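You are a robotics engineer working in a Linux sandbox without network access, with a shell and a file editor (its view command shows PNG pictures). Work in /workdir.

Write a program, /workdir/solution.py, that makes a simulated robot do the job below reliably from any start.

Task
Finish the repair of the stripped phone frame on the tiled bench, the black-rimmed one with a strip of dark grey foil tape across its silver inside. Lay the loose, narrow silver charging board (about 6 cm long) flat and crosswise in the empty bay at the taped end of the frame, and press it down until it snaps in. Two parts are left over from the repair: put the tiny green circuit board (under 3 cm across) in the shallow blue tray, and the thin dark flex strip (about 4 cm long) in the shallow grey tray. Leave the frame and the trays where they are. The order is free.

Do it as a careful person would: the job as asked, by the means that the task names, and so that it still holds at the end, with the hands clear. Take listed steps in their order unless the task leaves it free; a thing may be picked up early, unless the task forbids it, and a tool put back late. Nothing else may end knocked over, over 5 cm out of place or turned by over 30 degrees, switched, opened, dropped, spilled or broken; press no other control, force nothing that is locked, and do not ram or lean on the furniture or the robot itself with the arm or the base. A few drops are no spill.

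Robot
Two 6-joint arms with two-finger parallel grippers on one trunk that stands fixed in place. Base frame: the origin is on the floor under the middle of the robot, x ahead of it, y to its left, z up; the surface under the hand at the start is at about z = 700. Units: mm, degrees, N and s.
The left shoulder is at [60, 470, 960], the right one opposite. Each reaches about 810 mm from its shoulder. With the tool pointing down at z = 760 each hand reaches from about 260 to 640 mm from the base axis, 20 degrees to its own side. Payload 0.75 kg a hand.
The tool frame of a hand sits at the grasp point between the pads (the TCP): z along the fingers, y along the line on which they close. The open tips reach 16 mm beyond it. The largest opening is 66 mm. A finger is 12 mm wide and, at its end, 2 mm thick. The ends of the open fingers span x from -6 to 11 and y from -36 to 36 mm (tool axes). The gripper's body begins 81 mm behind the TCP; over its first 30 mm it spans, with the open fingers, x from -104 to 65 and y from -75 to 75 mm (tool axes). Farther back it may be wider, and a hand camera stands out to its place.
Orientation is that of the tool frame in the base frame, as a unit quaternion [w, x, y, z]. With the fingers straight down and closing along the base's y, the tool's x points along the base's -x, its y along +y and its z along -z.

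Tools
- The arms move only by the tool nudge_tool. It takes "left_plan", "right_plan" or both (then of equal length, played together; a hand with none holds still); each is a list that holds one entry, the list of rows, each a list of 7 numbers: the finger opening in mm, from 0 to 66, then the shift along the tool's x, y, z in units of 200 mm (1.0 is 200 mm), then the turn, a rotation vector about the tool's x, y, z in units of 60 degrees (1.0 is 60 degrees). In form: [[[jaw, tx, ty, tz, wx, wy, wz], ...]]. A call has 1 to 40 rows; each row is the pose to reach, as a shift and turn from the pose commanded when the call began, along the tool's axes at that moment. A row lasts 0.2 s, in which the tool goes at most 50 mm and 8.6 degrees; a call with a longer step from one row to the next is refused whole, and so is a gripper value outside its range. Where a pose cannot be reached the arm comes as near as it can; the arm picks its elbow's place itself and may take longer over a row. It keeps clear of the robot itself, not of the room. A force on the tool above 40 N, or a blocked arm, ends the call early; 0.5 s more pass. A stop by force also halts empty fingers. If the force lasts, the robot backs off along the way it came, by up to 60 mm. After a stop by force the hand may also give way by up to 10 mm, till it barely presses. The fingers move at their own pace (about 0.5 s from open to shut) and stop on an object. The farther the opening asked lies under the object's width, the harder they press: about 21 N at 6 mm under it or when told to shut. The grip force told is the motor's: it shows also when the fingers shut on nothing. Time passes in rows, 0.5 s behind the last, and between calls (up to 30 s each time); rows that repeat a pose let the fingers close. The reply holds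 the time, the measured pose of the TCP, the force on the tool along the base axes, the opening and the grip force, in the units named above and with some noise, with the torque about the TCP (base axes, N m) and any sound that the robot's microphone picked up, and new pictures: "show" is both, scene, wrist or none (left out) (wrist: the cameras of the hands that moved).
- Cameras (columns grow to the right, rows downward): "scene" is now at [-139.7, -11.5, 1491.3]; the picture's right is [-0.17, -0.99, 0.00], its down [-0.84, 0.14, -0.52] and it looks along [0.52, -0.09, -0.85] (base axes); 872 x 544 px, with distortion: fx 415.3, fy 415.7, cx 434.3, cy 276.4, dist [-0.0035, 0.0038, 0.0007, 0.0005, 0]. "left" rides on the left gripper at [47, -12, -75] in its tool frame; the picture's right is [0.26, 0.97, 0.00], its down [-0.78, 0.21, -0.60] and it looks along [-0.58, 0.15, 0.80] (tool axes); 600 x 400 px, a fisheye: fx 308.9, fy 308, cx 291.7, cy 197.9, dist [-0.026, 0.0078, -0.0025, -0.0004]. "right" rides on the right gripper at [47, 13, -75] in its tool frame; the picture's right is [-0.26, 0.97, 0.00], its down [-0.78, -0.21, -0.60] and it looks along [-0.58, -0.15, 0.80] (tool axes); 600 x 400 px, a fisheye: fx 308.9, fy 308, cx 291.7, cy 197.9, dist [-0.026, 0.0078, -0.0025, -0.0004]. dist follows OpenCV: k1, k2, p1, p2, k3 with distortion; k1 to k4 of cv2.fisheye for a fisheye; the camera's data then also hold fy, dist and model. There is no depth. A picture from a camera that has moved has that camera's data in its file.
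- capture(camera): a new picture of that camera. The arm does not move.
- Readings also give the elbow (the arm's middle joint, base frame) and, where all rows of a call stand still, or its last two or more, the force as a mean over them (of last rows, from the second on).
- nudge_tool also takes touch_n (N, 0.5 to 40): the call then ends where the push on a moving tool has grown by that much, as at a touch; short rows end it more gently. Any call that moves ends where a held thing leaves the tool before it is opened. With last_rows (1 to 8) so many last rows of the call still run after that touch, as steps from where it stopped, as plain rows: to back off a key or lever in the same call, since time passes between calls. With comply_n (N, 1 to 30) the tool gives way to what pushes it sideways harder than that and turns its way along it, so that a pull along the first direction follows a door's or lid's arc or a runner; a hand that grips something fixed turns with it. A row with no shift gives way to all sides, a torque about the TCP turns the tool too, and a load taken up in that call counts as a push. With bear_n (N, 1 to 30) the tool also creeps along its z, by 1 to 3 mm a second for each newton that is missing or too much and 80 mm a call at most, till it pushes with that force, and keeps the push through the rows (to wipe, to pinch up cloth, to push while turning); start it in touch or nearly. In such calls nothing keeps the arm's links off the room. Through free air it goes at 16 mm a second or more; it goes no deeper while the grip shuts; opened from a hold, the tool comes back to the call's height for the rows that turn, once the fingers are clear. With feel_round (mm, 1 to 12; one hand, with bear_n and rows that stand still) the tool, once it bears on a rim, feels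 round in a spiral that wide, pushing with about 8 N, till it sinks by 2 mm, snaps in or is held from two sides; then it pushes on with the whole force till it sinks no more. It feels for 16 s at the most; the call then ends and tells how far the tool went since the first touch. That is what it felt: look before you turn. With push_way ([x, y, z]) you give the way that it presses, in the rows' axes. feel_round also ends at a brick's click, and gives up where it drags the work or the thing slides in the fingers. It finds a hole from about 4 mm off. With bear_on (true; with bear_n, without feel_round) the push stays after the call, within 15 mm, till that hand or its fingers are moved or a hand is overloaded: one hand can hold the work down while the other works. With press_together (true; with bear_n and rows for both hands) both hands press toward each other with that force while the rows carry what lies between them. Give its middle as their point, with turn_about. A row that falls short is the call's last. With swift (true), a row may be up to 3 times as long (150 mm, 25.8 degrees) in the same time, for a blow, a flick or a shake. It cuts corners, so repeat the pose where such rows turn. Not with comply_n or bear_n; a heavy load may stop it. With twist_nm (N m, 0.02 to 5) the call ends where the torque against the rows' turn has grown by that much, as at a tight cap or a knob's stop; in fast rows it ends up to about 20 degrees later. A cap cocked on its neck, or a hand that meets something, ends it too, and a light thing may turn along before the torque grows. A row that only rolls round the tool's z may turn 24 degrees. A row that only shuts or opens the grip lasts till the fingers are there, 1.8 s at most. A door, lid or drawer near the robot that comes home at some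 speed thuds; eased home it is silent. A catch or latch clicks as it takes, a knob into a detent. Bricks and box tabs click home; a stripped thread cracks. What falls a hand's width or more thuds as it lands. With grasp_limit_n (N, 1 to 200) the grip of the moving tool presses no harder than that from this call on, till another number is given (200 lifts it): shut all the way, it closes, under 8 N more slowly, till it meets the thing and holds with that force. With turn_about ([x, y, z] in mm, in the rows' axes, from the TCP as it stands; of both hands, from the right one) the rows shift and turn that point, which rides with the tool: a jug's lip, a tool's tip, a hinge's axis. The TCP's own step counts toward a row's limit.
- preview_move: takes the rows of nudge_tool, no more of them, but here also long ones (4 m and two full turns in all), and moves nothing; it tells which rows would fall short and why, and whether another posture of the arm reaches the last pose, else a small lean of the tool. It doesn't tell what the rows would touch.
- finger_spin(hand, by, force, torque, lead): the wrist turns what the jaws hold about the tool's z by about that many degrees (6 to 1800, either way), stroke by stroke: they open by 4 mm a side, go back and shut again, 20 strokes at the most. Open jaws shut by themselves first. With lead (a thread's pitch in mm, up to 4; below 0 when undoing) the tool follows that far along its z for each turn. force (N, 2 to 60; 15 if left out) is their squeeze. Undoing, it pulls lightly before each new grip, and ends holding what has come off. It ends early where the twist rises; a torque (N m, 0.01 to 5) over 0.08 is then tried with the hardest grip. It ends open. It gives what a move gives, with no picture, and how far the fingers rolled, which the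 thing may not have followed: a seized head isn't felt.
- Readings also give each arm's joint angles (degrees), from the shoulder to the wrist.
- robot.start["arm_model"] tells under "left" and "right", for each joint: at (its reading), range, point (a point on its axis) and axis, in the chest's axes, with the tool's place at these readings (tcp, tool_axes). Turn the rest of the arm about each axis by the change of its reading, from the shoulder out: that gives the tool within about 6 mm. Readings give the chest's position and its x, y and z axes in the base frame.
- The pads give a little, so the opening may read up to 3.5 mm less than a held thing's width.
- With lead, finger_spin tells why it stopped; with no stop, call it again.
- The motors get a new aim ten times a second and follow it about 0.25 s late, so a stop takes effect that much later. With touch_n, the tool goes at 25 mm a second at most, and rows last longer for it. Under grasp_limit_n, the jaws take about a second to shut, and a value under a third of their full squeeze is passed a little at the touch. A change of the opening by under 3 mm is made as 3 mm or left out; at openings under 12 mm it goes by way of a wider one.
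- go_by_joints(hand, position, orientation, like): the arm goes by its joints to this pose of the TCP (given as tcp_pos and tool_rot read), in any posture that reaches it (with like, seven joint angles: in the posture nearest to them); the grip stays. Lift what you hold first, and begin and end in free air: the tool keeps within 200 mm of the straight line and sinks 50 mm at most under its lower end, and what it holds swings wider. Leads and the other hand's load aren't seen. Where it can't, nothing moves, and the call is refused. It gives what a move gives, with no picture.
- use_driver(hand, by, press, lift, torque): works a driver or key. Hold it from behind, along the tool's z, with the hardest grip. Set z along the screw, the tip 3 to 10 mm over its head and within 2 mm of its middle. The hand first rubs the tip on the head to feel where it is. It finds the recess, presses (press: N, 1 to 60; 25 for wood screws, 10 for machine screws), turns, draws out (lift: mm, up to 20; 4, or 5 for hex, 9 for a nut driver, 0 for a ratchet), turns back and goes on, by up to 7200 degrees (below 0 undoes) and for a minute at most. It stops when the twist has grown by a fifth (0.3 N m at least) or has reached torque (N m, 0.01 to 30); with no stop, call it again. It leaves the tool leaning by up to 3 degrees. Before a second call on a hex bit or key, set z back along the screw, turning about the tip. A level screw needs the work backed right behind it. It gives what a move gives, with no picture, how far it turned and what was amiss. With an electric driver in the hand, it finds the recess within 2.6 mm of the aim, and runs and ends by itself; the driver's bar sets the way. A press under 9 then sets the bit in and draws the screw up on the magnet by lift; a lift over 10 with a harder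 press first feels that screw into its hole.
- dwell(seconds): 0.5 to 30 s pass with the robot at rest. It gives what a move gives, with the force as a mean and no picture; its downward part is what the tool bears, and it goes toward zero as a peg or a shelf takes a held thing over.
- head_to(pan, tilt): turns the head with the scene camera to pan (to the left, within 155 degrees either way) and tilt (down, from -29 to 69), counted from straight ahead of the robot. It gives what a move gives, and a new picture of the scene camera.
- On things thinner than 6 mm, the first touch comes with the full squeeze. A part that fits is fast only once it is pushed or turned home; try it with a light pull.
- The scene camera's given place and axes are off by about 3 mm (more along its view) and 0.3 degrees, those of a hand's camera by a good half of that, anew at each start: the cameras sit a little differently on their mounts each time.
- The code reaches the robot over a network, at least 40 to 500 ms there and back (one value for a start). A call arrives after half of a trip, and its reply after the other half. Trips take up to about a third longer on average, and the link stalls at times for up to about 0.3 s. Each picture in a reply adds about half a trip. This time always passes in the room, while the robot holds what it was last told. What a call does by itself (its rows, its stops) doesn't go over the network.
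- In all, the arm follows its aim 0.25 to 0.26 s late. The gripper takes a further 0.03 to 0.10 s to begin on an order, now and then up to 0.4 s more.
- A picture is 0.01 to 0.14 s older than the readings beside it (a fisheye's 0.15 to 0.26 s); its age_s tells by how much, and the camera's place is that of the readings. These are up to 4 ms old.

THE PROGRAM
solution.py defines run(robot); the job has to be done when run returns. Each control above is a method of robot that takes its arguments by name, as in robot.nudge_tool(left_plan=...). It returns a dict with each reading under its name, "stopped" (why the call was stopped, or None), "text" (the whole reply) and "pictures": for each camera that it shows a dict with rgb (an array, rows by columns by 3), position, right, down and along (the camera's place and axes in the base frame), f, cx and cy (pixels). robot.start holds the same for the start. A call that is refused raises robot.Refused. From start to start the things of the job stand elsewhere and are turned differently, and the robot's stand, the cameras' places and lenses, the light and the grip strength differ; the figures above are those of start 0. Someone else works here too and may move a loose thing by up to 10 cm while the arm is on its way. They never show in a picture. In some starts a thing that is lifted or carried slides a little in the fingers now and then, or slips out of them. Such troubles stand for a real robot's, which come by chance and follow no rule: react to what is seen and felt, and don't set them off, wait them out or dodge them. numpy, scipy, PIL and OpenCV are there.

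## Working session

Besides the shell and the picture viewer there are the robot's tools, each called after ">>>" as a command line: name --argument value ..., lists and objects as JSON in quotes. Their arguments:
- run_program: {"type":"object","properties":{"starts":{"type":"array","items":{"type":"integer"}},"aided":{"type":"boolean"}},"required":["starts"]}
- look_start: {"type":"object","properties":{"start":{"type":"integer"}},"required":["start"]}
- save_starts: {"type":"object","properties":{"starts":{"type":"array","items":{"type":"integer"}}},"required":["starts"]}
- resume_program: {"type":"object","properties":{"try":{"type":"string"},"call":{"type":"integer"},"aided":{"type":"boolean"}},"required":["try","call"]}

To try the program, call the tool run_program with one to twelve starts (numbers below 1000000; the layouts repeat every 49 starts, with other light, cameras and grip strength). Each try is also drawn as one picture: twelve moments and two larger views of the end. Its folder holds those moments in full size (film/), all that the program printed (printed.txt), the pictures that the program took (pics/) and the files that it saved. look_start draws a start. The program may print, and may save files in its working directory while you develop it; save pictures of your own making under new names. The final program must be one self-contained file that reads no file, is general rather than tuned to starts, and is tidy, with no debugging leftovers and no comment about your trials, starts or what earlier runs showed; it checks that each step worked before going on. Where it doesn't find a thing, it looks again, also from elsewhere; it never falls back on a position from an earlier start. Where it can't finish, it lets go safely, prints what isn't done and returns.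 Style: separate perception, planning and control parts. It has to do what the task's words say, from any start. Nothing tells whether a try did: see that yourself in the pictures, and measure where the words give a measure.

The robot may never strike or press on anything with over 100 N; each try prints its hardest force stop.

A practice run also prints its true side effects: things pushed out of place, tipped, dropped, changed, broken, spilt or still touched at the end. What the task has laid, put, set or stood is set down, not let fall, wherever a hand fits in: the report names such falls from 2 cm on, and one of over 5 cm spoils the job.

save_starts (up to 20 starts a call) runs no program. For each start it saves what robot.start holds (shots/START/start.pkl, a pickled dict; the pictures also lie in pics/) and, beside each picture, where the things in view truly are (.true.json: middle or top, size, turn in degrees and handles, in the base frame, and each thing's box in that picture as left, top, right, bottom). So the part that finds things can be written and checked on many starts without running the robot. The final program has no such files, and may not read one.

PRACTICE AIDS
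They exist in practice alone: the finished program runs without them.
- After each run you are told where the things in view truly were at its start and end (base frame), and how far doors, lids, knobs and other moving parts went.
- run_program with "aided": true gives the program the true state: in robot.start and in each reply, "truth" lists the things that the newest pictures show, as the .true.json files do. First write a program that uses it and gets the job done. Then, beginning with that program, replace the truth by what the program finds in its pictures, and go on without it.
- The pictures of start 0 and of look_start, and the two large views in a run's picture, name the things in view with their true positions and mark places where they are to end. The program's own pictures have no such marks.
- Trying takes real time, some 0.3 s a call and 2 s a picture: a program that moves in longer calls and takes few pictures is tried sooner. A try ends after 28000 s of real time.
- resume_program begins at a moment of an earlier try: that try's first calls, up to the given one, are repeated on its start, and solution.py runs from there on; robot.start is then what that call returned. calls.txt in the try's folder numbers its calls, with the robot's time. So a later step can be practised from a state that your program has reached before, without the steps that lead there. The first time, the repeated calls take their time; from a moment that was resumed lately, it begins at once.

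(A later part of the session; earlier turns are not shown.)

```bash
cd /workdir; ls; ls src dev runs | head -120; wc -l src/*.py; cat build.sh
```

```text
__pycache__
build.sh
dev
pics
runs
shots
solution.py
src
src_v1
src_v2
start0
tab.py
dev:
S.py
_all.py
ba.py
base.py
calls.py
cam.py
course.py
dbg.py
e1.py
e10.py
e11.py
e12.py
e13.py
e14.py
e15.py
e16.py
e17.py
e18.py
e19.py
e2.py
e20.py
e3.py
e4.py
e5.py
e6.py
e7.py
e8.py
e9.py
ed.py
ed2.py
edge.py
fit.py
h.py
jm.py
jr.py
jr2.py
kin.py
lg.py
main.py
mont.py
mv.py
rect.py
rp.py
say.sh
t.py
t10.py
t2.py
t3.py
t4.py
t5.py
t6.py
t7.py
t8.py
t9.py
tmp.pkl
trials.py
views.py

runs:
002_start0
003_start0
004_start17
005_start15
005_start7
006_start3
007_start15
008_start15
009_start15
009_start4
010_start15
011_start15
012_start3
013_start15
013_start3
014_start15
014_start52
015_start52
016_start52
017_start6
018_start6
019_start6
020_start6
021_start6
022_start14
023_start6
024_start0
024_start14
024_start19
024_start3
024_start4
024_start61
024_start66
024_start9
025_start6
026_start6
027_start1
027_start6
028_start0
028_start14
028_start19
029_start0
029_start4
030_start0
030_start3
030_start4
031_start4
032_start0
032_start3
032_start7
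033_start4
034_start4
035_start0
035_start3
035_start4
035_start7

src:
a_head.py
b_shapes.py
   58 src/a_head.py
  174 src/b_shapes.py
  457 src/c_percept.py
  117 src/d_kin.py
  401 src/e_plan.py
  193 src/f_control.py
  471 src/g_job.py
 1871 total
#!/bin/sh
cd /workdir; cat src/[a-g]_*.py dev/dbg.py $1 > solution.py; python3 -m py_compile solution.py
```

```bash
cd /workdir; cat src/a_*.py src/b_*.py
```

```text
"""Finish the phone repair: snap the charging board into the frame and sort the two left-over parts.

Units are mm, degrees and N. Places are in the base frame, with the bench as a level plane.
The file has five parts: geometry, shapes, perception, planning and control; the job comes last.
"""
from contextlib import suppress
from copy import copy
from dataclasses import dataclass, replace
from itertools import product

import cv2
import numpy as np
from scipy.ndimage import correlate1d, map_coordinates
from scipy.spatial.transform import Rotation

BENCH_Z = 700.0
TIP = np.array([3.8, 0.0, 16.0])   # middle between the fingers' ends, in the tool frame
TIP_HALF = 4.9                     # half the length of a finger's end along the tool's x
UP = np.array([0.0, 0.0, 1.0])


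# ------------------------------------------------------------------ geometry

def turn(vector):
    """Rotation matrix of a rotation vector in degrees."""
    return cv2.Rodrigues(np.radians(np.asarray(vector, float)))[0]


def turn_vector(rot):
    return Rotation.from_matrix(rot).as_rotvec(degrees=True)


def yawed(angle):
    return turn([0.0, 0.0, angle])


def yaw_of(rot):
    return np.degrees(np.arctan2(rot[1, 0], rot[0, 0]))


def heading(angle):
    return yawed(angle)[:, 0]


def wrap(angle, period=360.0):
    return (angle + period / 2) % period - period / 2


def hand_rotation(yaw, lean=0.0):
    """Fingers down, closing across the heading yaw; lean tips them forward along that heading."""
    return yawed(yaw) @ turn([0.0, -lean, 0.0]) @ np.diag([-1.0, 1.0, -1.0])


def tip_drop(lean):
    """How far the lowest corner of a leaning finger lies under the middle of its end."""
    return TIP_HALF * abs(np.sin(np.radians(lean)))


# ------------------------------------------------------------------ shapes

class Shape:
    """What a thing looks like from above, in its own frame.

    paint lists polygons with their colours as shares of the bench's colour, the outline first.
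    edges lists straight edges as (start, end, foot, top), each with the darker side on its left:
    an upright wall that shows its foot to a camera on its bright side and its top to any other.
    """

    def __init__(self, name, height, paint, edges=(), spacing=1.0, period=360.0, thing=None):
        self.name, self.height, self.paint, self.period = name, height, paint, period
        self.thing = thing or self   # the thing the right way up, if this is another side of it
        self.outline = np.array(paint[0][0], float)
        self.radius = np.linalg.norm(self.outline, axis=1).max()
        rows = []
        for start, end, foot, top in edges:
            start, end = np.array(start, float), np.array(end, float)
            length = np.linalg.norm(end - start)
            count = max(1, round(length / spacing))
            for part in (np.arange(count) + 0.8) / (count + 0.6):
                rows.append([*(start + part * (end - start)), *((end - start) / length), foot, top])
        rows = np.array(rows).reshape(-1, 6)
        self.spots, self.ways, self.foot, self.top = rows[:, :2], rows[:, 2:4], rows[:, 4], rows[:, 5]

    def corners(self):
        return np.array([(x, y, z) for x, y in self.outline for z in (0.0, self.height)])

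    def drawing(self, yaw, step, half, ground):
        """The thing turned by yaw on a plain ground, and the cells that it covers."""
        size = 2 * half + 1
        colours, cover = np.full((4 * size, 4 * size, 3), ground, np.float32), np.zeros((4 * size, 4 * size), np.float32)
        for corners, colour in self.paint:
            cells = 4 * (np.array(corners) @ yawed(yaw)[:2, :2].T / step + half) + 1.5
            cv2.fillPoly(colours, [np.round(16 * cells).astype(np.int32)], colour, shift=4)
            cv2.fillPoly(cover, [np.round(16 * cells).astype(np.int32)], 1.0, shift=4)
        return [cv2.resize(image, (size, size), interpolation=cv2.INTER_AREA) for image in (colours, cover)]

    def edges(self, eye):
        """Points on the edges as an eye in the thing's frame sees them, and their directions."""
        to_eye = eye[:2] - self.spots
        outside = to_eye[:, 0] * self.ways[:, 1] - to_eye[:, 1] * self.ways[:, 0] > 0
        points = np.column_stack([self.spots, np.where(outside, self.foot, self.top)])
        return points, np.column_stack([self.ways, np.zeros(len(points))])


def ring(corners, foot, top):
    """The edges of a dark polygon whose corners run anticlockwise."""
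    return [(a, b, foot, top) for a, b in zip(corners, corners[1:] + corners[:1])]


def box(x0, x1, y0, y1):
    return [(x0, y0), (x1, y0), (x1, y1), (x0, y1)]


def disc(x, y, radius):
    return [(x + radius * np.cos(angle), y + radius * np.sin(angle)) for angle in np.arange(6) * np.pi / 3]


def rounded(half_x, half_y, cut):
    x, y = half_x - cut, half_y - cut
    return [(-x, -half_y), (x, -half_y), (half_x, -y), (half_x, y), (x, half_y), (-x, half_y), (-half_x, y), (-half_x, -y)]


def mirrored(corners):
    return [(x, -y) for x, y in corners[::-1]]


def notched(inset):
    """The charging board's outline, drawn so far inside its edge."""
    corners = rounded(31.1 - inset, 8.05 - inset, 1.8)
    notch = [(11.5 - inset, inset - 8.05), (11.5 - inset, inset - 2.6), (20 + inset, inset - 2.6), (20 + inset, inset - 8.05)]
    return corners[:1] + notch + corners[1:]


BENCH, DARK = (1.0, 1.0, 1.0), (0.33, 0.34, 0.38)
STRIP_OUTLINE = [(-21.56, -3.16), (18.26, -3.0), (20.15, 2.36), (-17.64, 3.2)]
STRIP_PAD = [(-18.4, -0.1), (-13.7, 1.9), (-12.6, -1.1), (-17.2, -3.0)]
STRIP_EDGES, STRIP_BACK_EDGES = ring(STRIP_OUTLINE, 0.0, 1.3), ring(mirrored(STRIP_OUTLINE), 0.0, 1.3)
GREEN_LABEL = box(-6.6, -3.0, 2.6, 5.5)[::-1]
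GREEN_OUTLINE = [(-14.61, 1.89), (-14.42, -4.93), (-8.87, -4.36), (-7.63, -9.61), (1.27, -12.67),
                 (12.34, -12.76), (12.34, 4.94), (8.93, 10.2), (-10.28, 9.47)]
BOARD_HOLES = [disc(-25.0, 3.0, 1.1), disc(24.9, 3.05, 1.1), disc(25.8, -3.4, 1.1)]
BOARD_EDGES = [((-28, -8.1), (11.6, -8.1)), ((11.6, -8.1), (11.6, -2.8)), ((11.6, -2.8), (20.2, -2.8)),
               ((20.2, -2.8), (20.2, -8.1)), ((20.2, -8.1), (28, -8.1)), ((31.05, -5.5), (31.05, 5.5)),
               ((28, 8.1), (6, 8.1)), ((-6, 8.1), (-28, 8.1)), ((-31.05, 5.5), (-31.05, -5.5))]
PLATE_EDGES = [((10.3, -7.3), (-27, -7.3)), ((10.7, -2.5), (10.7, -6.5)), ((20.2, -2), (11.6, -2)), ((27.5, -7.25), (22, -7.25)),
               ((30, 4.5), (30, -4.5)), ((14, 7.2), (27.5, 7.2)), ((-27, 7.2), (-6, 7.2)), ((-30.2, -4.5), (-30.2, 4.5))]
HOLE_EDGES = [edge for hole in BOARD_HOLES for edge in ring(hole, 2.5, 2.5)]
TAPE = box(-47.0, -29.0, -28.0, 28.0)
RIM_EDGES = [((-68, -36.2), (68, -36.2)), ((75.2, -28), (75.2, 28)), ((68, 36.2), (-52, 36.2)), ((-75.2, -5), (-75.2, -28))]

STRIP = Shape("flex strip", 1.3, [(STRIP_OUTLINE, DARK), (STRIP_PAD, (1.0, 0.85, 0.5))],
              STRIP_EDGES + STRIP_EDGES[1::2] + ring(STRIP_PAD, 1.1, 1.1)[:2])
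STRIP_BACK = Shape(STRIP.name, 1.3, [(mirrored(STRIP_OUTLINE), DARK)], STRIP_BACK_EDGES + STRIP_BACK_EDGES[1::2], thing=STRIP)
STRIP_ON_EDGE = Shape(STRIP.name, 5.8, [(box(-20, 20, -1.5, 1.5), DARK)], ring(box(-19.3, 19.3, -0.5, 0.5), 0.0, 5.8),
                      period=180.0, thing=STRIP)
GREEN = Shape("green board", 1.2,
              [(GREEN_OUTLINE, (0.4, 0.55, 0.35)), (box(-6.5, 0, -6.5, -1), DARK), (box(2, 9.5, -10, -2), DARK),
               (GREEN_LABEL, BENCH)], ring(GREEN_OUTLINE, 0.0, 1.2) + ring(GREEN_LABEL, 1.1, 1.1))
GREEN_BACK = Shape(GREEN.name, 1.2, [(mirrored(GREEN_OUTLINE), (0.4, 0.55, 0.35))], ring(mirrored(GREEN_OUTLINE), 0.0, 1.2), thing=GREEN)
BOARD = Shape("charging board", 4.0,
              [(notched(0), (0.42, 0.45, 0.48)), (notched(0.9), (0.78, 0.83, 0.92)),
               (box(-22.5, -10, -3.7, 6.5), (1.0, 1.05, 1.15)), (box(-4.3, 4, 0.7, 7.7), (1.0, 1.05, 1.15)),
               (box(6, 12.7, 5, 8), DARK)] + [(hole, DARK) for hole in BOARD_HOLES],
              [(a, b, 0.0, 1.25) for a, b in BOARD_EDGES] + HOLE_EDGES, 1.2)
BOARD_FACE = Shape("charging board's face", 4.0, BOARD.paint, [(a, b, 1.1, 1.1) for a, b in PLATE_EDGES] + 2 * HOLE_EDGES, 1.2)
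FRAME = Shape("phone frame", 4.6,
              [(rounded(75.2, 36.2, 4), DARK), (rounded(72.5, 33.5, 3), (0.95, 1.05, 1.1)),
               (box(-75.2, -52, -2, 36.2), (1.0, 1.05, 1.1)), (TAPE, DARK), (box(28, 72, -33, 33), (0.7, 0.77, 0.8))],
              ring(TAPE, 1.45, 1.45) * 2 + [(a, b, 0.0, 4.6) for a, b in RIM_EDGES], 4.0)
BLUE_TRAY = Shape("blue tray", 24.0, [(rounded(97, 67, 6), (0.15, 0.35, 0.65)), (rounded(86, 56, 4), (0.3, 0.65, 1.25))],
                  period=180.0)
GREY_TRAY = Shape("grey tray", 24.0, [(rounded(97, 67, 6), (0.5, 0.55, 0.62)), (rounded(86, 56, 4), (0.95, 1.05, 1.3))],
                  period=180.0)
CAN = Shape("can, with a margin", 144.0, [(rounded(42, 42, 18), (0.8, 0.2, 0.2))])
STAND = Shape("robot's stand, with a margin", 142.0, [(box(-500, 184, -900, 900), DARK)])
LOOKS = {STRIP: (STRIP, STRIP_BACK, STRIP_ON_EDGE), GREEN: (GREEN, GREEN_BACK)}


class Fingers:
    """The outline of both fingertips at one opening, in the tool frame."""

    def __init__(self, gap):
        self.gap = gap

    def edges(self, eye):
        points, ways = [], []
        for side in (1, -1):
            y = self.gap / 2
            lines = [((8.7, y, 16), (-1.1, y, 16)), ((11.7, y + 8.4, 1), (8.7, y + 2.1, 16))]
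            if abs(side * y - eye[1]) > 8:
                lines.append(((-1.1, y, 16), (-6.3, y + 1.4, 1)))
            for start, end in np.array(lines) * [1, side, 1]:
                points.append(start + np.linspace(0.12, 0.88, 10)[:, None] * (end - start))
                ways.append(np.tile(side * (end - start) / np.linalg.norm(end - start), (10, 1)))
        return np.vstack(points), np.vstack(ways)

    def solids(self):
        """Corners of convex bodies that cover the fingers."""
        y = self.gap / 2
        blade = [(8.7, y, 16), (-1.1, y, 16), (8.7, y + 2.1, 16), (-1.1, y + 2.1, 16),
                 (19, y + 23, -34), (19, y + 2, -34), (-18.5, y + 4, -34), (-18.5, y + 23, -34)]
        root = [(x, y + out, z) for x in (-30, 21) for out in (2, 33) for z in (-36, -70)]
        return [np.array(body, float) * [1, side, 1] for body in (blade, root) for side in (1, -1)]


@dataclass
class Place:
    """Where a thing lies: its origin, its heading and the height of its underside."""
    shape: Shape
    x: float
    y: float
    yaw: float
    z: float = BENCH_Z

    @property
    def origin(self):
        return np.array([self.x, self.y, self.z])

    def point(self, x=0.0, y=0.0, z=0.0):
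        return self.origin + yawed(self.yaw) @ [x, y, z]

    def local(self, points):
        return (np.asarray(points, float) - self.origin) @ yawed(self.yaw)

    def clearance(self, points):
        """Level distance from points to the thing's bounding box; negative inside it."""
        low, high = self.shape.outline.min(0), self.shape.outline.max(0)
        local = self.local(points)[..., :2]
        over = np.maximum(low - local, local - high)
        return np.linalg.norm(np.maximum(over, 0), axis=-1) + np.minimum(over.max(-1), 0)
```

```bash
cd /workdir; cat src/c_*.py
```

```text
# ------------------------------------------------------------------ perception

NOISE = 0.03   # contrast that the bare bench shows
WORK_MIDDLE, WORK_RADIUS, WORK_X = np.array([420.0, 0.0]), 460.0, (190.0, 680.0)


@dataclass(frozen=True)
class Sign:
    """How a thing is told: the grid step and least likeness for a hand camera and for the head camera,
    and the least share of its edges that must match."""
    step: float
    likeness: float
    far_step: float
    far_likeness: float
    matched: float = 0.0


SIGNS = {STRIP: Sign(1.0, 0.5, 2.0, 0.55, 0.65), GREEN: Sign(1.0, 0.5, 2.0, 0.5, 0.65), BOARD: Sign(1.0, 0.44, 2.0, 0.3, 0.68),
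         FRAME: Sign(2.0, 0.35, 3.0, 0.5, 0.55), BLUE_TRAY: Sign(4.0, 0.35, 5.0, 0.45), GREY_TRAY: Sign(4.0, 0.35, 5.0, 0.4)}
REACHES = (6, 4, 3, 2, 1.5, 1.5)   # pixels within which an edge is sought, round by round
TRAYS = (BLUE_TRAY, GREY_TRAY)
LARGE = (*TRAYS, FRAME)


class Picture:
    """One camera picture with its lens model and the camera's pose as the robot tells it."""

    def __init__(self, data):
        self.rgb = np.asarray(data["rgb"])
        self.grey = cv2.GaussianBlur(self.rgb.astype(np.float32).mean(2), (0, 0), 0.7)
        self.eye = np.array(data["position"], float)
        axes = np.array([data["right"], data["down"], data["along"]], float).T
        self.axes = Rotation.from_matrix(axes).as_matrix()
        self.focal = np.array([data["f"], data.get("fy", data["f"])])
        self.centre = np.array([data["cx"], data["cy"]])
        self.dist = np.array(data["dist"], float)
        self.fisheye = data["model"] == "fisheye"
        self.hidden = np.zeros(self.grey.shape, np.uint8)
        if self.fisheye:
            rows, cols = np.indices(self.grey.shape)
            self.hidden[np.hypot(cols - self.centre[0], rows - self.centre[1]) > 0.985 * self.focal[0]] = 1

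    def lens(self, points):
        """Pixels of points given in the camera's own frame."""
        x, y, z, k = points[..., 0], points[..., 1], points[..., 2], self.dist
        if self.fisheye:
            radius = np.maximum(np.hypot(x, y), 1e-9)
            angle = np.arctan2(radius, z)
            gain = angle * np.polyval([*k[3::-1], 1.0], angle ** 2) / radius
            u, v = x * gain, y * gain
        else:
            x, y = x / np.maximum(z, 1.0), y / np.maximum(z, 1.0)
            square = x * x + y * y
            gain = np.polyval([k[4], k[1], k[0], 1.0], square)
            u = x * gain + 2 * k[2] * x * y + k[3] * (square + 2 * x * x)
            v = y * gain + 2 * k[3] * x * y + k[2] * (square + 2 * y * y)
        return np.stack([u, v], -1) * self.focal + self.centre

    def pixels(self, points):
        return self.lens((np.asarray(points, float) - self.eye) @ self.axes)

    def shows(self, pixels):
        return map_coordinates(self.hidden, pixels.T[::-1], order=0, cval=1) == 0

    def hide(self, corners):
        """Mask a convex body whose corners are given in the camera's own frame."""
        parts = np.linspace(0, 1, 8)[:, None, None, None]
        wires = (corners[:, None] * parts + corners[None] * (1 - parts)).reshape(-1, 3)
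        hull = cv2.convexHull(np.clip(self.lens(wires), -3000, 3000).round().astype(np.int32))
        cv2.fillConvexPoly(self.hidden, hull, 1)
        cv2.polylines(self.hidden, [hull], True, 1, 5)

    def inside(self, edge):
        """The same picture with all that lies beyond the bench's front edge masked."""
        masked = copy(self)
        masked.hidden = self.hidden.copy()
        for y in self.eye[1] + np.arange(-120, 120, 30):
            patch = np.array([(*corner, BENCH_Z) for corner in box(edge - 40, edge, y, y + 30)])
            masked.hide((patch - self.eye) @ self.axes)
        return masked

    def top_view(self, middle, half, step, z):
        """The level plane at height z seen from above: colours, what is visible, and the grid's offsets."""
        offsets = np.arange(-int(half / step), int(half / step) + 1) * step
        xs, ys = np.meshgrid(middle[0] + offsets, middle[1] + offsets)
        at = self.pixels(np.dstack([xs, ys, np.full_like(xs, z)])).astype(np.float32)
        spread = np.linalg.norm(at[len(at) // 2, len(at) // 2] - at[len(at) // 2, len(at) // 2 + 1])
        colours = cv2.remap(cv2.GaussianBlur(self.rgb, (0, 0), 0.35 * spread), at, None, cv2.INTER_LINEAR)
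        hidden = cv2.remap(self.hidden, at, None, cv2.INTER_NEAREST, borderValue=1)
        return colours, cv2.dilate(hidden, np.ones((3, 3), np.uint8)) == 0, offsets

    def colours(self, points):
        """Colours at those of the points that are visible."""
        at = self.pixels(points)
        at = at[self.shows(at)].round().astype(int)
        return self.rgb[at[:, 1], at[:, 0]].astype(float)


def find_steps(picture, pixels, normals, reach):
    """Along each normal, the offset and the height of the strongest step from dark to bright."""
    offsets = np.arange(-reach - 1, reach + 1.01, 0.5)
    at = pixels[:, None] + offsets[None, :, None] * normals[:, None]
    profile = map_coordinates(picture.grey, [at[..., 1], at[..., 0]], order=1, mode="nearest")
    slope, offsets = profile[:, 2:] - profile[:, :-2], offsets[1:-1]
    best = np.argmax((slope * np.exp(-0.35 * (offsets / reach) ** 2))[:, 1:-1], 1) + 1
    before, peak, after = (slope[np.arange(len(best)), best + k] for k in (-1, 0, 1))
    shift = 0.5 * (before - after) / np.minimum(before - 2 * peak + after, -1e-6)
    return offsets[best] + 0.5 * np.clip(shift, -1, 1), np.where((peak >= before) & (peak >= after), peak, 0.0)


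@dataclass
class Fit:
    values: np.ndarray
    covariance: np.ndarray
    seen: float      # share of the shape's edge points that the picture shows
    matched: float   # share of those that lie on an edge of the picture


def fit_edges(picture, shape, pose, values, covariance, reaches):
    """Adjust values, with a Gaussian prior, until the shape's edges lie on those of the picture.

    pose(values) gives the shape's rotation and origin in the camera's frame.
    """
    prior, values, stiffness = values.copy(), values.copy(), np.linalg.inv(covariance)

    def project(trial, points):
        rot, origin = pose(trial)
        return picture.lens(points @ rot.T + origin)

    for reach in reaches:
        rot, origin = pose(values)
        points, ways = shape.edges(-rot.T @ origin)
        pixels = project(values, points)
        along = project(values, points + 0.1 * ways) - pixels
        normals = along[:, ::-1] * [-1, 1] / np.linalg.norm(along, axis=1, keepdims=True)
        offsets, heights = find_steps(picture, pixels, normals, reach)
        seen = picture.shows(pixels)
        used = seen & (heights > 2.5)
        found = pixels + offsets[:, None] * normals
        slopes = np.array([((project(values + 1e-3 * unit, points) - pixels) * normals).sum(1) / 1e-3
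                           for unit in np.eye(len(values))]).T
        scale = max(0.35, reach / 4)
        for _ in range(5):
            misses = ((project(values, points) - found) * normals).sum(1)
            weights = used / (1 + (misses / scale) ** 2) / (1.4 * scale) ** 2
            information = slopes.T @ (slopes * weights[:, None]) + stiffness
            values -= np.linalg.solve(information, slopes.T @ (weights * misses) + stiffness @ (values - prior))
    matched = (used & (np.abs(misses) < 0.7)).sum() / max(seen.sum(), 1)
    return Fit(values, np.linalg.inv(information), seen.mean(), matched)


def contrasts(colours, visible, reach):
    """Brightness and two hues of each cell against its surroundings, which takes out shade and glare."""
    mix = np.array([[1 / 3, 1 / 3, 1 / 3], [1.2, 0.0, -1.2], [-1.0, 2.0, -1.0]], np.float32)
    weight = visible.astype(np.float32)[..., None]
    values = cv2.GaussianBlur(np.log(colours + 0.08) @ mix.T, (0, 0), 0.6) * weight
    around = cv2.GaussianBlur(values, (0, 0), reach) / (cv2.GaussianBlur(weight, (0, 0), reach)[..., None] + 1e-3)
    return (values - around) * weight


def candidates(picture, shape, middle, radius, step, count, z=BENCH_Z, ground=BENCH):
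    """The places within radius of middle that look most like the shape, as (likeness, place), best first."""
    reach = max(0.12 * shape.radius / step, 2.0)
    half = int(shape.radius / step + 1.5 * reach) + 1
    yaws = np.linspace(0, shape.period, int(np.radians(shape.period) * shape.radius / (2 * step)) + 6, endpoint=False)
    colours, visible, offsets = picture.top_view(middle, radius + (half + 1) * step, step, z + 0.4 * shape.height)
    field = contrasts(colours.astype(np.float32) / 130, visible, reach)
    energy, scores = (field ** 2).sum(2) + NOISE ** 2, []
    for yaw in yaws:
        drawing, cover = shape.drawing(yaw, step, half, ground)
        zone = (cv2.GaussianBlur(cover, (0, 0), reach) > 0.06).astype(np.float32)
        pattern = contrasts(drawing, np.ones(cover.shape, bool), reach) * zone[..., None]
        pattern /= np.linalg.norm(pattern)
        shown = cv2.matchTemplate(visible.astype(np.float32), (pattern ** 2).sum(2), cv2.TM_CCORR) if picture.fisheye else 1.0
        scores.append(cv2.matchTemplate(field, pattern, cv2.TM_CCORR)
                      / np.sqrt(cv2.matchTemplate(energy, zone, cv2.TM_CCORR) * np.maximum(shown, 0.55)))
    scores, found = np.array(scores), []
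    near = max(2, int(0.4 * shape.radius / step))
    for _ in range(count):
        k, row, col = np.unravel_index(scores.argmax(), scores.shape)
        place = Place(shape, middle[0] + offsets[col + half], middle[1] + offsets[row + half], yaws[k], z)
        found.append((float(scores[k, row, col]), place))
        alike = np.abs(wrap(yaws - yaws[k], shape.period)) < 100
        scores[alike, max(0, row - near):row + near + 1, max(0, col - near):col + near + 1] = 0
    return found


def edge_candidates(picture, shape, middle, radius, z, least):
    """The places within radius of middle at which a shape's edges meet those of the picture best, whatever the ground."""
    step, found = 0.5, []
    half = int(shape.radius / step) + 1
    colours, visible, offsets = picture.top_view(middle, radius + (half + 1) * step, step, z + shape.top.mean())
    grey = cv2.GaussianBlur(np.log(colours.mean(2, dtype=np.float32) + 10), (0, 0), 1.0)
    slopes = np.dstack(np.gradient(grey)[::-1]) * visible[..., None]
    slopes /= np.linalg.norm(slopes, axis=2, keepdims=True) + 0.04
    for yaw in range(0, 360, 2):
        rot, pattern = yawed(yaw)[:2, :2], np.zeros((2 * half + 1, 2 * half + 1, 2), np.float32)
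        cols, rows = (shape.spots @ rot.T / step + half).round().astype(int).T
        np.add.at(pattern, (rows, cols), (shape.ways[:, ::-1] * [1, -1]) @ rot.T / len(rows))
        scores = cv2.matchTemplate(slopes, pattern, cv2.TM_CCORR)
        row, col = np.unravel_index(scores.argmax(), scores.shape)
        found.append((scores[row, col], Place(shape, middle[0] + offsets[col + half], middle[1] + offsets[row + half], yaw, z)))
    found.sort(key=lambda option: -option[0])
    trace("edge likeness", [(round(float(a), 2), round(p.x), round(p.y), round(p.yaw)) for a, p in found[:4]])
    return [place for likeness, place in found[:5] if likeness > least]


def find_bench_edge(picture, y, low, high):
    """The bench's front edge between two values of x: where it crosses y and its slant in degrees, or None.

    Narrow strips of the top view vote for each sharp step in them, and the straight line with most votes wins.
    """
    step, middle = (picture.eye[2] - BENCH_Z) / 260, (low + high) / 2
    colours, visible, offsets = picture.top_view((middle, y), max(high - middle, 150 * step) + 12 * step, step, BENCH_Z)

    def strips(cells):
        return cells[:len(cells) // 8 * 8].reshape(-1, 8, *cells.shape[1:]).mean(1)

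    seen = cv2.erode((strips(visible) == 1).astype(np.uint8), np.ones((1, 13), np.uint8)).astype(float)
    side = np.array([1.0, 1.0, 0.3, -0.2, -0.3, -0.27])
    sharp = (correlate1d(strips(np.log(colours + 12.0)), np.r_[-side[::-1], 0.0, side], axis=1) ** 2).sum(2)
    slants = np.arange(-12, 12.01, 0.2)
    cols = np.arange(len(offsets)) + np.outer(np.tan(np.radians(slants)), strips(offsets) / step)[..., None]
    rows = np.broadcast_to(np.arange(len(seen))[:, None], cols.shape)
    votes, voters = (map_coordinates(cells, [rows, cols], order=1).sum(1) for cells in (seen * sharp / (sharp + 0.0225), seen))
    scores = votes / (voters + 3) * (np.abs(offsets) <= high - middle)
    k, col = np.unravel_index(scores.argmax(), scores.shape)
    # Where the bench's front face shows, its lower edge makes a second line a little farther out.
    inner = scores[max(0, k - 4):k + 5].max(0) * (offsets > offsets[col] + 2.5) * (offsets < offsets[col] + 12)
    crossing = middle + offsets[inner.argmax() if inner.max() > 0.8 * scores[k, col] else col]
    trace("edge", scores[k, col], middle + offsets[col], inner.max(), crossing, slants[k])
    return (crossing, slants[k]) if scores[k, col] > 0.5 else None


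class HandEye:
    """A hand camera, and the running estimate of how far the hand truly lies from its readings.

    The error is a shift of the fingertips and a turn about them. Every thing that is seen lying
    on the level bench tells the tilt and the height of the hand, and so improves it.
    """

    def __init__(self, side, start):
        picture = Picture(start["pictures"][side])
        tcp, rot = tool_reading(start, side)
        self.side = side
        self.given_eye, self.mount_axes = rot.T @ (picture.eye - tcp), rot.T @ picture.axes
        self.mount_eye, self.calibration = self.given_eye, 0.5
        self.calibrate(picture, start[side + "_finger_gap"])
        self.error = np.zeros(6)
        self.covariance = np.diag(np.square([1.0, 1.0, 5.0, 3.0, 3.0, 3.0]))
        self.last_tip, self.last_rot = tcp, rot

    def calibrate(self, picture, gap):
        """Find the camera's true place on the hand from the wide open fingertips; the best picture counts."""
        fit = fit_edges(picture, Fingers(gap), lambda values: (self.mount_axes.T, -self.mount_axes.T @ values),
                        self.given_eye, np.eye(3) * 16.0, (14, 9, 5, 3, 2, 2))
        if fit.matched > self.calibration:
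            self.mount_eye, self.calibration = fit.values, fit.matched

    def true_pose(self, tip, rot, error=None):
        error = self.error if error is None else error
        return tip + error[:3], turn(error[3:]) @ rot

    def read_pose(self, tip, rot):
        return tip - self.error[:3], turn(self.error[3:]).T @ rot

    def picture(self, reply):
        """The hand's picture in a reply, with the fingers masked."""
        picture, gap = Picture(reply["pictures"][self.side]), reply[self.side + "_finger_gap"]
        if gap > 60 and self.calibration < 0.8:
            self.calibrate(picture, gap)
        picture.read_rot = picture.axes @ self.mount_axes.T
        picture.read_tip = np.array(reply[self.side + "_tcp_pos"]) + picture.read_rot @ TIP
        for body in Fingers(gap).solids():
            picture.hide((body - self.mount_eye) @ self.mount_axes)
        way = np.linalg.norm(picture.read_tip - self.last_tip) / 100 + np.linalg.norm(turn_vector(picture.read_rot @ self.last_rot.T)) / 15
        self.last_tip, self.last_rot = picture.read_tip, picture.read_rot
        self.covariance = self.covariance + np.diag(
            np.square([0.05, 0.05, 0.5, 0.08, 0.08, 0.1]) + way * np.square([0.1, 0.1, 1.5, 0.6, 0.6, 0.3]))
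        self.aim(picture)
        return picture

    def camera_pose(self, picture, error):
        tip, rot = self.true_pose(picture.read_tip, picture.read_rot, error)
        return tip + rot @ (self.mount_eye - TIP), rot @ self.mount_axes

    def aim(self, picture):
        picture.eye, picture.axes = self.camera_pose(picture, self.error)

    def fit(self, picture, guess, reaches, slack=(8.0, 8.0, 6.0)):
        """Fit the hand's error and the place of a level thing together; nothing is kept yet."""
        def pose(values):
            eye, axes = self.camera_pose(picture, values[:6])
            return axes.T @ yawed(values[8]), axes.T @ ([values[6], values[7], guess.z] - eye)

        covariance = np.diag(np.square([0.0] * 6 + list(slack)))
        covariance[:6, :6] = self.covariance
        fit = fit_edges(picture, guess.shape, pose, np.r_[self.error, guess.x, guess.y, guess.yaw], covariance, reaches)
        return Place(guess.shape, *fit.values[6:], guess.z), fit

    def keep(self, picture, fit):
        self.error, self.covariance = fit.values[:6], fit.covariance[:6, :6]
        self.aim(picture)

    def correct(self, index, change, doubt):
        """Take in a measurement, with so much doubt, by which one of the error's values should change."""
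        gain = self.covariance[index] / (self.covariance[index, index] + doubt ** 2)
        self.error = self.error + gain * change
        self.covariance = self.covariance - np.outer(gain, self.covariance[index])

    def bench_edge(self, picture, low, high):
        """The x of the bench's front edge, or None. The edge runs along y, and so tells the hand's heading."""
        self.aim(picture)
        tip = self.true_pose(picture.read_tip, picture.read_rot)[0]
        line = find_bench_edge(picture, tip[1], low, high)
        if line is None:
            return None
        self.correct(5, line[1], 0.8)
        self.aim(picture)
        return tip[0] + (line[0] - tip[0]) * np.cos(np.radians(line[1]))

    def locate(self, picture, known, radius, free, ground=BENCH):
        """Where a thing lies now, given where it was last seen; None if the picture does not show it.

        free(place) tells whether it can lie there. It may have fallen on another side.
        """
        def merit(option):
            place, fit = option
            return fit.matched * min(fit.seen, 0.7) * (1.0 if place.shape is thing else 0.9)

        thing, fits = known.shape.thing, []
        sign = SIGNS[thing]
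        for shape in LOOKS.get(thing, [thing]):
            found = candidates(picture, shape, known.origin, radius, sign.step, 4, known.z, ground)
            trace('likeness', shape.name, [(round(a, 2), round(p.x), round(p.y), round(p.yaw)) for a, p in found])
            found = [place for likeness, place in found if likeness > sign.likeness and free(place)]
            if not len(shape.spots):
                return found[0] if found else None
            for start in ((), (9, 6), (12, 9)) if thing in (BOARD, FRAME) else ((),):
                fits += [self.fit(picture, guess, start + REACHES) for guess in found + [replace(known, shape=shape)]]
                place, fit = max(fits, key=merit)
                if fit.matched > 0.8:
                    break
            if thing is STRIP:   # its long sides also match when it is taken to lie farther along
                fits += [self.fit(picture, Place(shape, *place.point(shift)[:2], place.yaw + flip, place.z), REACHES)
                         for shift, flip in product((-5.0, 0.0, 5.0), (0.0, 180.0))]
                place, fit = max(fits, key=merit)
            trace("locate", LOOKS.get(thing, [thing]).index(place.shape), place, "seen", fit.seen, "matched", fit.matched, fit.values[2:5], np.sqrt(np.diag(fit.covariance))[2:5])
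            if fit.matched > sign.matched + 0.12:
                break
        if fit.matched < sign.matched or fit.seen < 0.4 or (thing is BOARD and not free(place)):
            return None
        self.keep(picture, fit)
        return place

    def track_board(self, picture, guesses, doubt):
        """Fit the charging board's pose near the likeliest of the guesses (rotation, origin), and mask it.

        Gives its rotation and origin, or None. Only its bright face is used, which shows on any ground.
        doubt tells how well its height and its tilt are known.
        """
        spread, best = np.diag(np.square([2.0, 2.0, 0.7 * doubt, 2.0 * doubt, 2.0 * doubt, 3.0])), None
        for rot, origin in guesses:
            def in_camera(values, rot=rot, origin=origin):
                return picture.axes.T @ rot @ turn(values[3:]), picture.axes.T @ (origin + rot @ values[:3] - picture.eye)

            fit = fit_edges(picture, BOARD_FACE, in_camera, np.zeros(6), spread, (4, 3, 2, 1.5, 1.5))
            if fit.seen > 0.3 and (best is None or fit.matched > best[0].matched + 0.05):
                best = fit, *in_camera(fit.values)
            if best and best[0].matched > 0.75:
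                break
        trace("track", best and (best[0].values, best[0].seen, best[0].matched))
        if best is None or best[0].matched < 0.5:
            return None
        _, facing, at = best
        picture.hide(BOARD.corners() @ facing.T + at)
        return picture.axes @ facing, picture.eye + picture.axes @ at

    def locate_on_frame(self, picture, middle, radius):
        """Where the charging board lies on the frame, within radius of middle; None if the picture does not show it."""
        found = edge_candidates(picture, BOARD_FACE, middle, radius, BENCH_Z + 2.5, 0.3 if radius < 30 else 0.48)
        pose = self.track_board(picture, [(yawed(place.yaw), place.origin) for place in found], 2.5)
        return pose and Place(BOARD, *pose[1][:2], yaw_of(pose[0]), max(pose[1][2], BENCH_Z + 1))


def poses_near(rot, origin, slack):
    """A pose and its neighbours up to slack mm away in its own plane, the nearest first."""
    shifts = sorted(product(range(-slack, slack + 1, 2), repeat=2), key=np.linalg.norm)
    return [(rot, origin + rot @ [x, y, 0.0]) for x, y in shifts]


class BoardInHand:
    """The charging board's pose in the fingers, followed by sight as it may slide there."""

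    def __init__(self, place, tip, rot):
        self.rot, self.origin = rot.T @ yawed(place.yaw), rot.T @ (place.origin - tip)

    def pose(self, tip, rot):
        return rot @ self.rot, tip + rot @ self.origin

    def hand_pose(self, place, height):
        """The pose of the hand that holds the board level, so high over a place."""
        rot = yawed(place.yaw) @ self.rot.T
        return place.origin + height * UP - rot @ self.origin, rot

    def follow(self, eye, picture):
        """Take in a picture, and tell whether the board shows in it. Its height and tilt show less well and count half."""
        facing, at = self.pose(*eye.true_pose(picture.read_tip, picture.read_rot))
        seen = eye.track_board(picture, poses_near(facing, at, 4), 1.0)
        if seen:
            self.origin = self.origin + self.rot @ ((seen[1] - at) @ facing * [1.0, 1.0, 0.4])
            self.rot = self.rot @ turn(turn_vector(facing.T @ seen[0]) * [0.3, 0.4, 1.0])
        return seen is not None


def survey(picture):
    """The likely places of each thing in a picture of the head camera, best first."""
    likely = {}
    for shape in (*LARGE, GREEN, STRIP, BOARD):
        sign = SIGNS[shape]
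        found = candidates(picture, shape, WORK_MIDDLE, WORK_RADIUS, sign.far_step, 3 if shape in LARGE else 12)
        taken = [places[0] for other, places in likely.items() if places and other in LARGE]
        trace("survey", [(round(a, 2), round(p.x), round(p.y)) for a, p in found[:5]])
        likely[shape] = [place for likeness, place in found
                         if likeness > sign.far_likeness and WORK_X[0] < place.x < WORK_X[1]
                         and all(other.clearance(place.origin) > 0 for other in taken)
                         and (shape in LARGE or lies_free(picture, place))][:3]
    return likely


def lies_free(picture, place):
    """Whether the bright bench shows on most sides of a place."""
    around = np.array([place.origin + (place.shape.radius + 6) * heading(angle) for angle in range(0, 360, 15)])
    colours, _, _ = picture.top_view(WORK_MIDDLE, 200, 10.0, BENCH_Z)
    brightness = picture.colours(around).mean(1)
    return (brightness > 0.5 * np.percentile(colours.mean(2), 70)).sum() > 0.7 * len(around)


def find_cans(picture):
    """The places of upright red cans in a picture of the head camera."""
    votes = []
    for height in np.linspace(-10, 110, 8):
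        colours, visible, offsets = picture.top_view(WORK_MIDDLE, 620, 6.0, BENCH_Z + height)
        votes.append(visible & (colours[..., 0] > 1.8 * colours[..., 1:].max(2) + 5))
    score, cans = cv2.blur(np.mean(votes, 0), (7, 7)), []
    while score.max() > 0.35 and len(cans) < 3:
        row, col = np.unravel_index(score.argmax(), score.shape)
        cans.append(Place(CAN, WORK_MIDDLE[0] + offsets[col], WORK_MIDDLE[1] + offsets[row], 0.0))
        cv2.circle(score, (int(col), int(row)), 25, 0.0, -1)
    return cans


def tool_reading(reply, side):
    w, x, y, z = reply[side + "_tool_rot"]
    return np.array(reply[side + "_tcp_pos"], float), Rotation.from_quat([x, y, z, w]).as_matrix()
```

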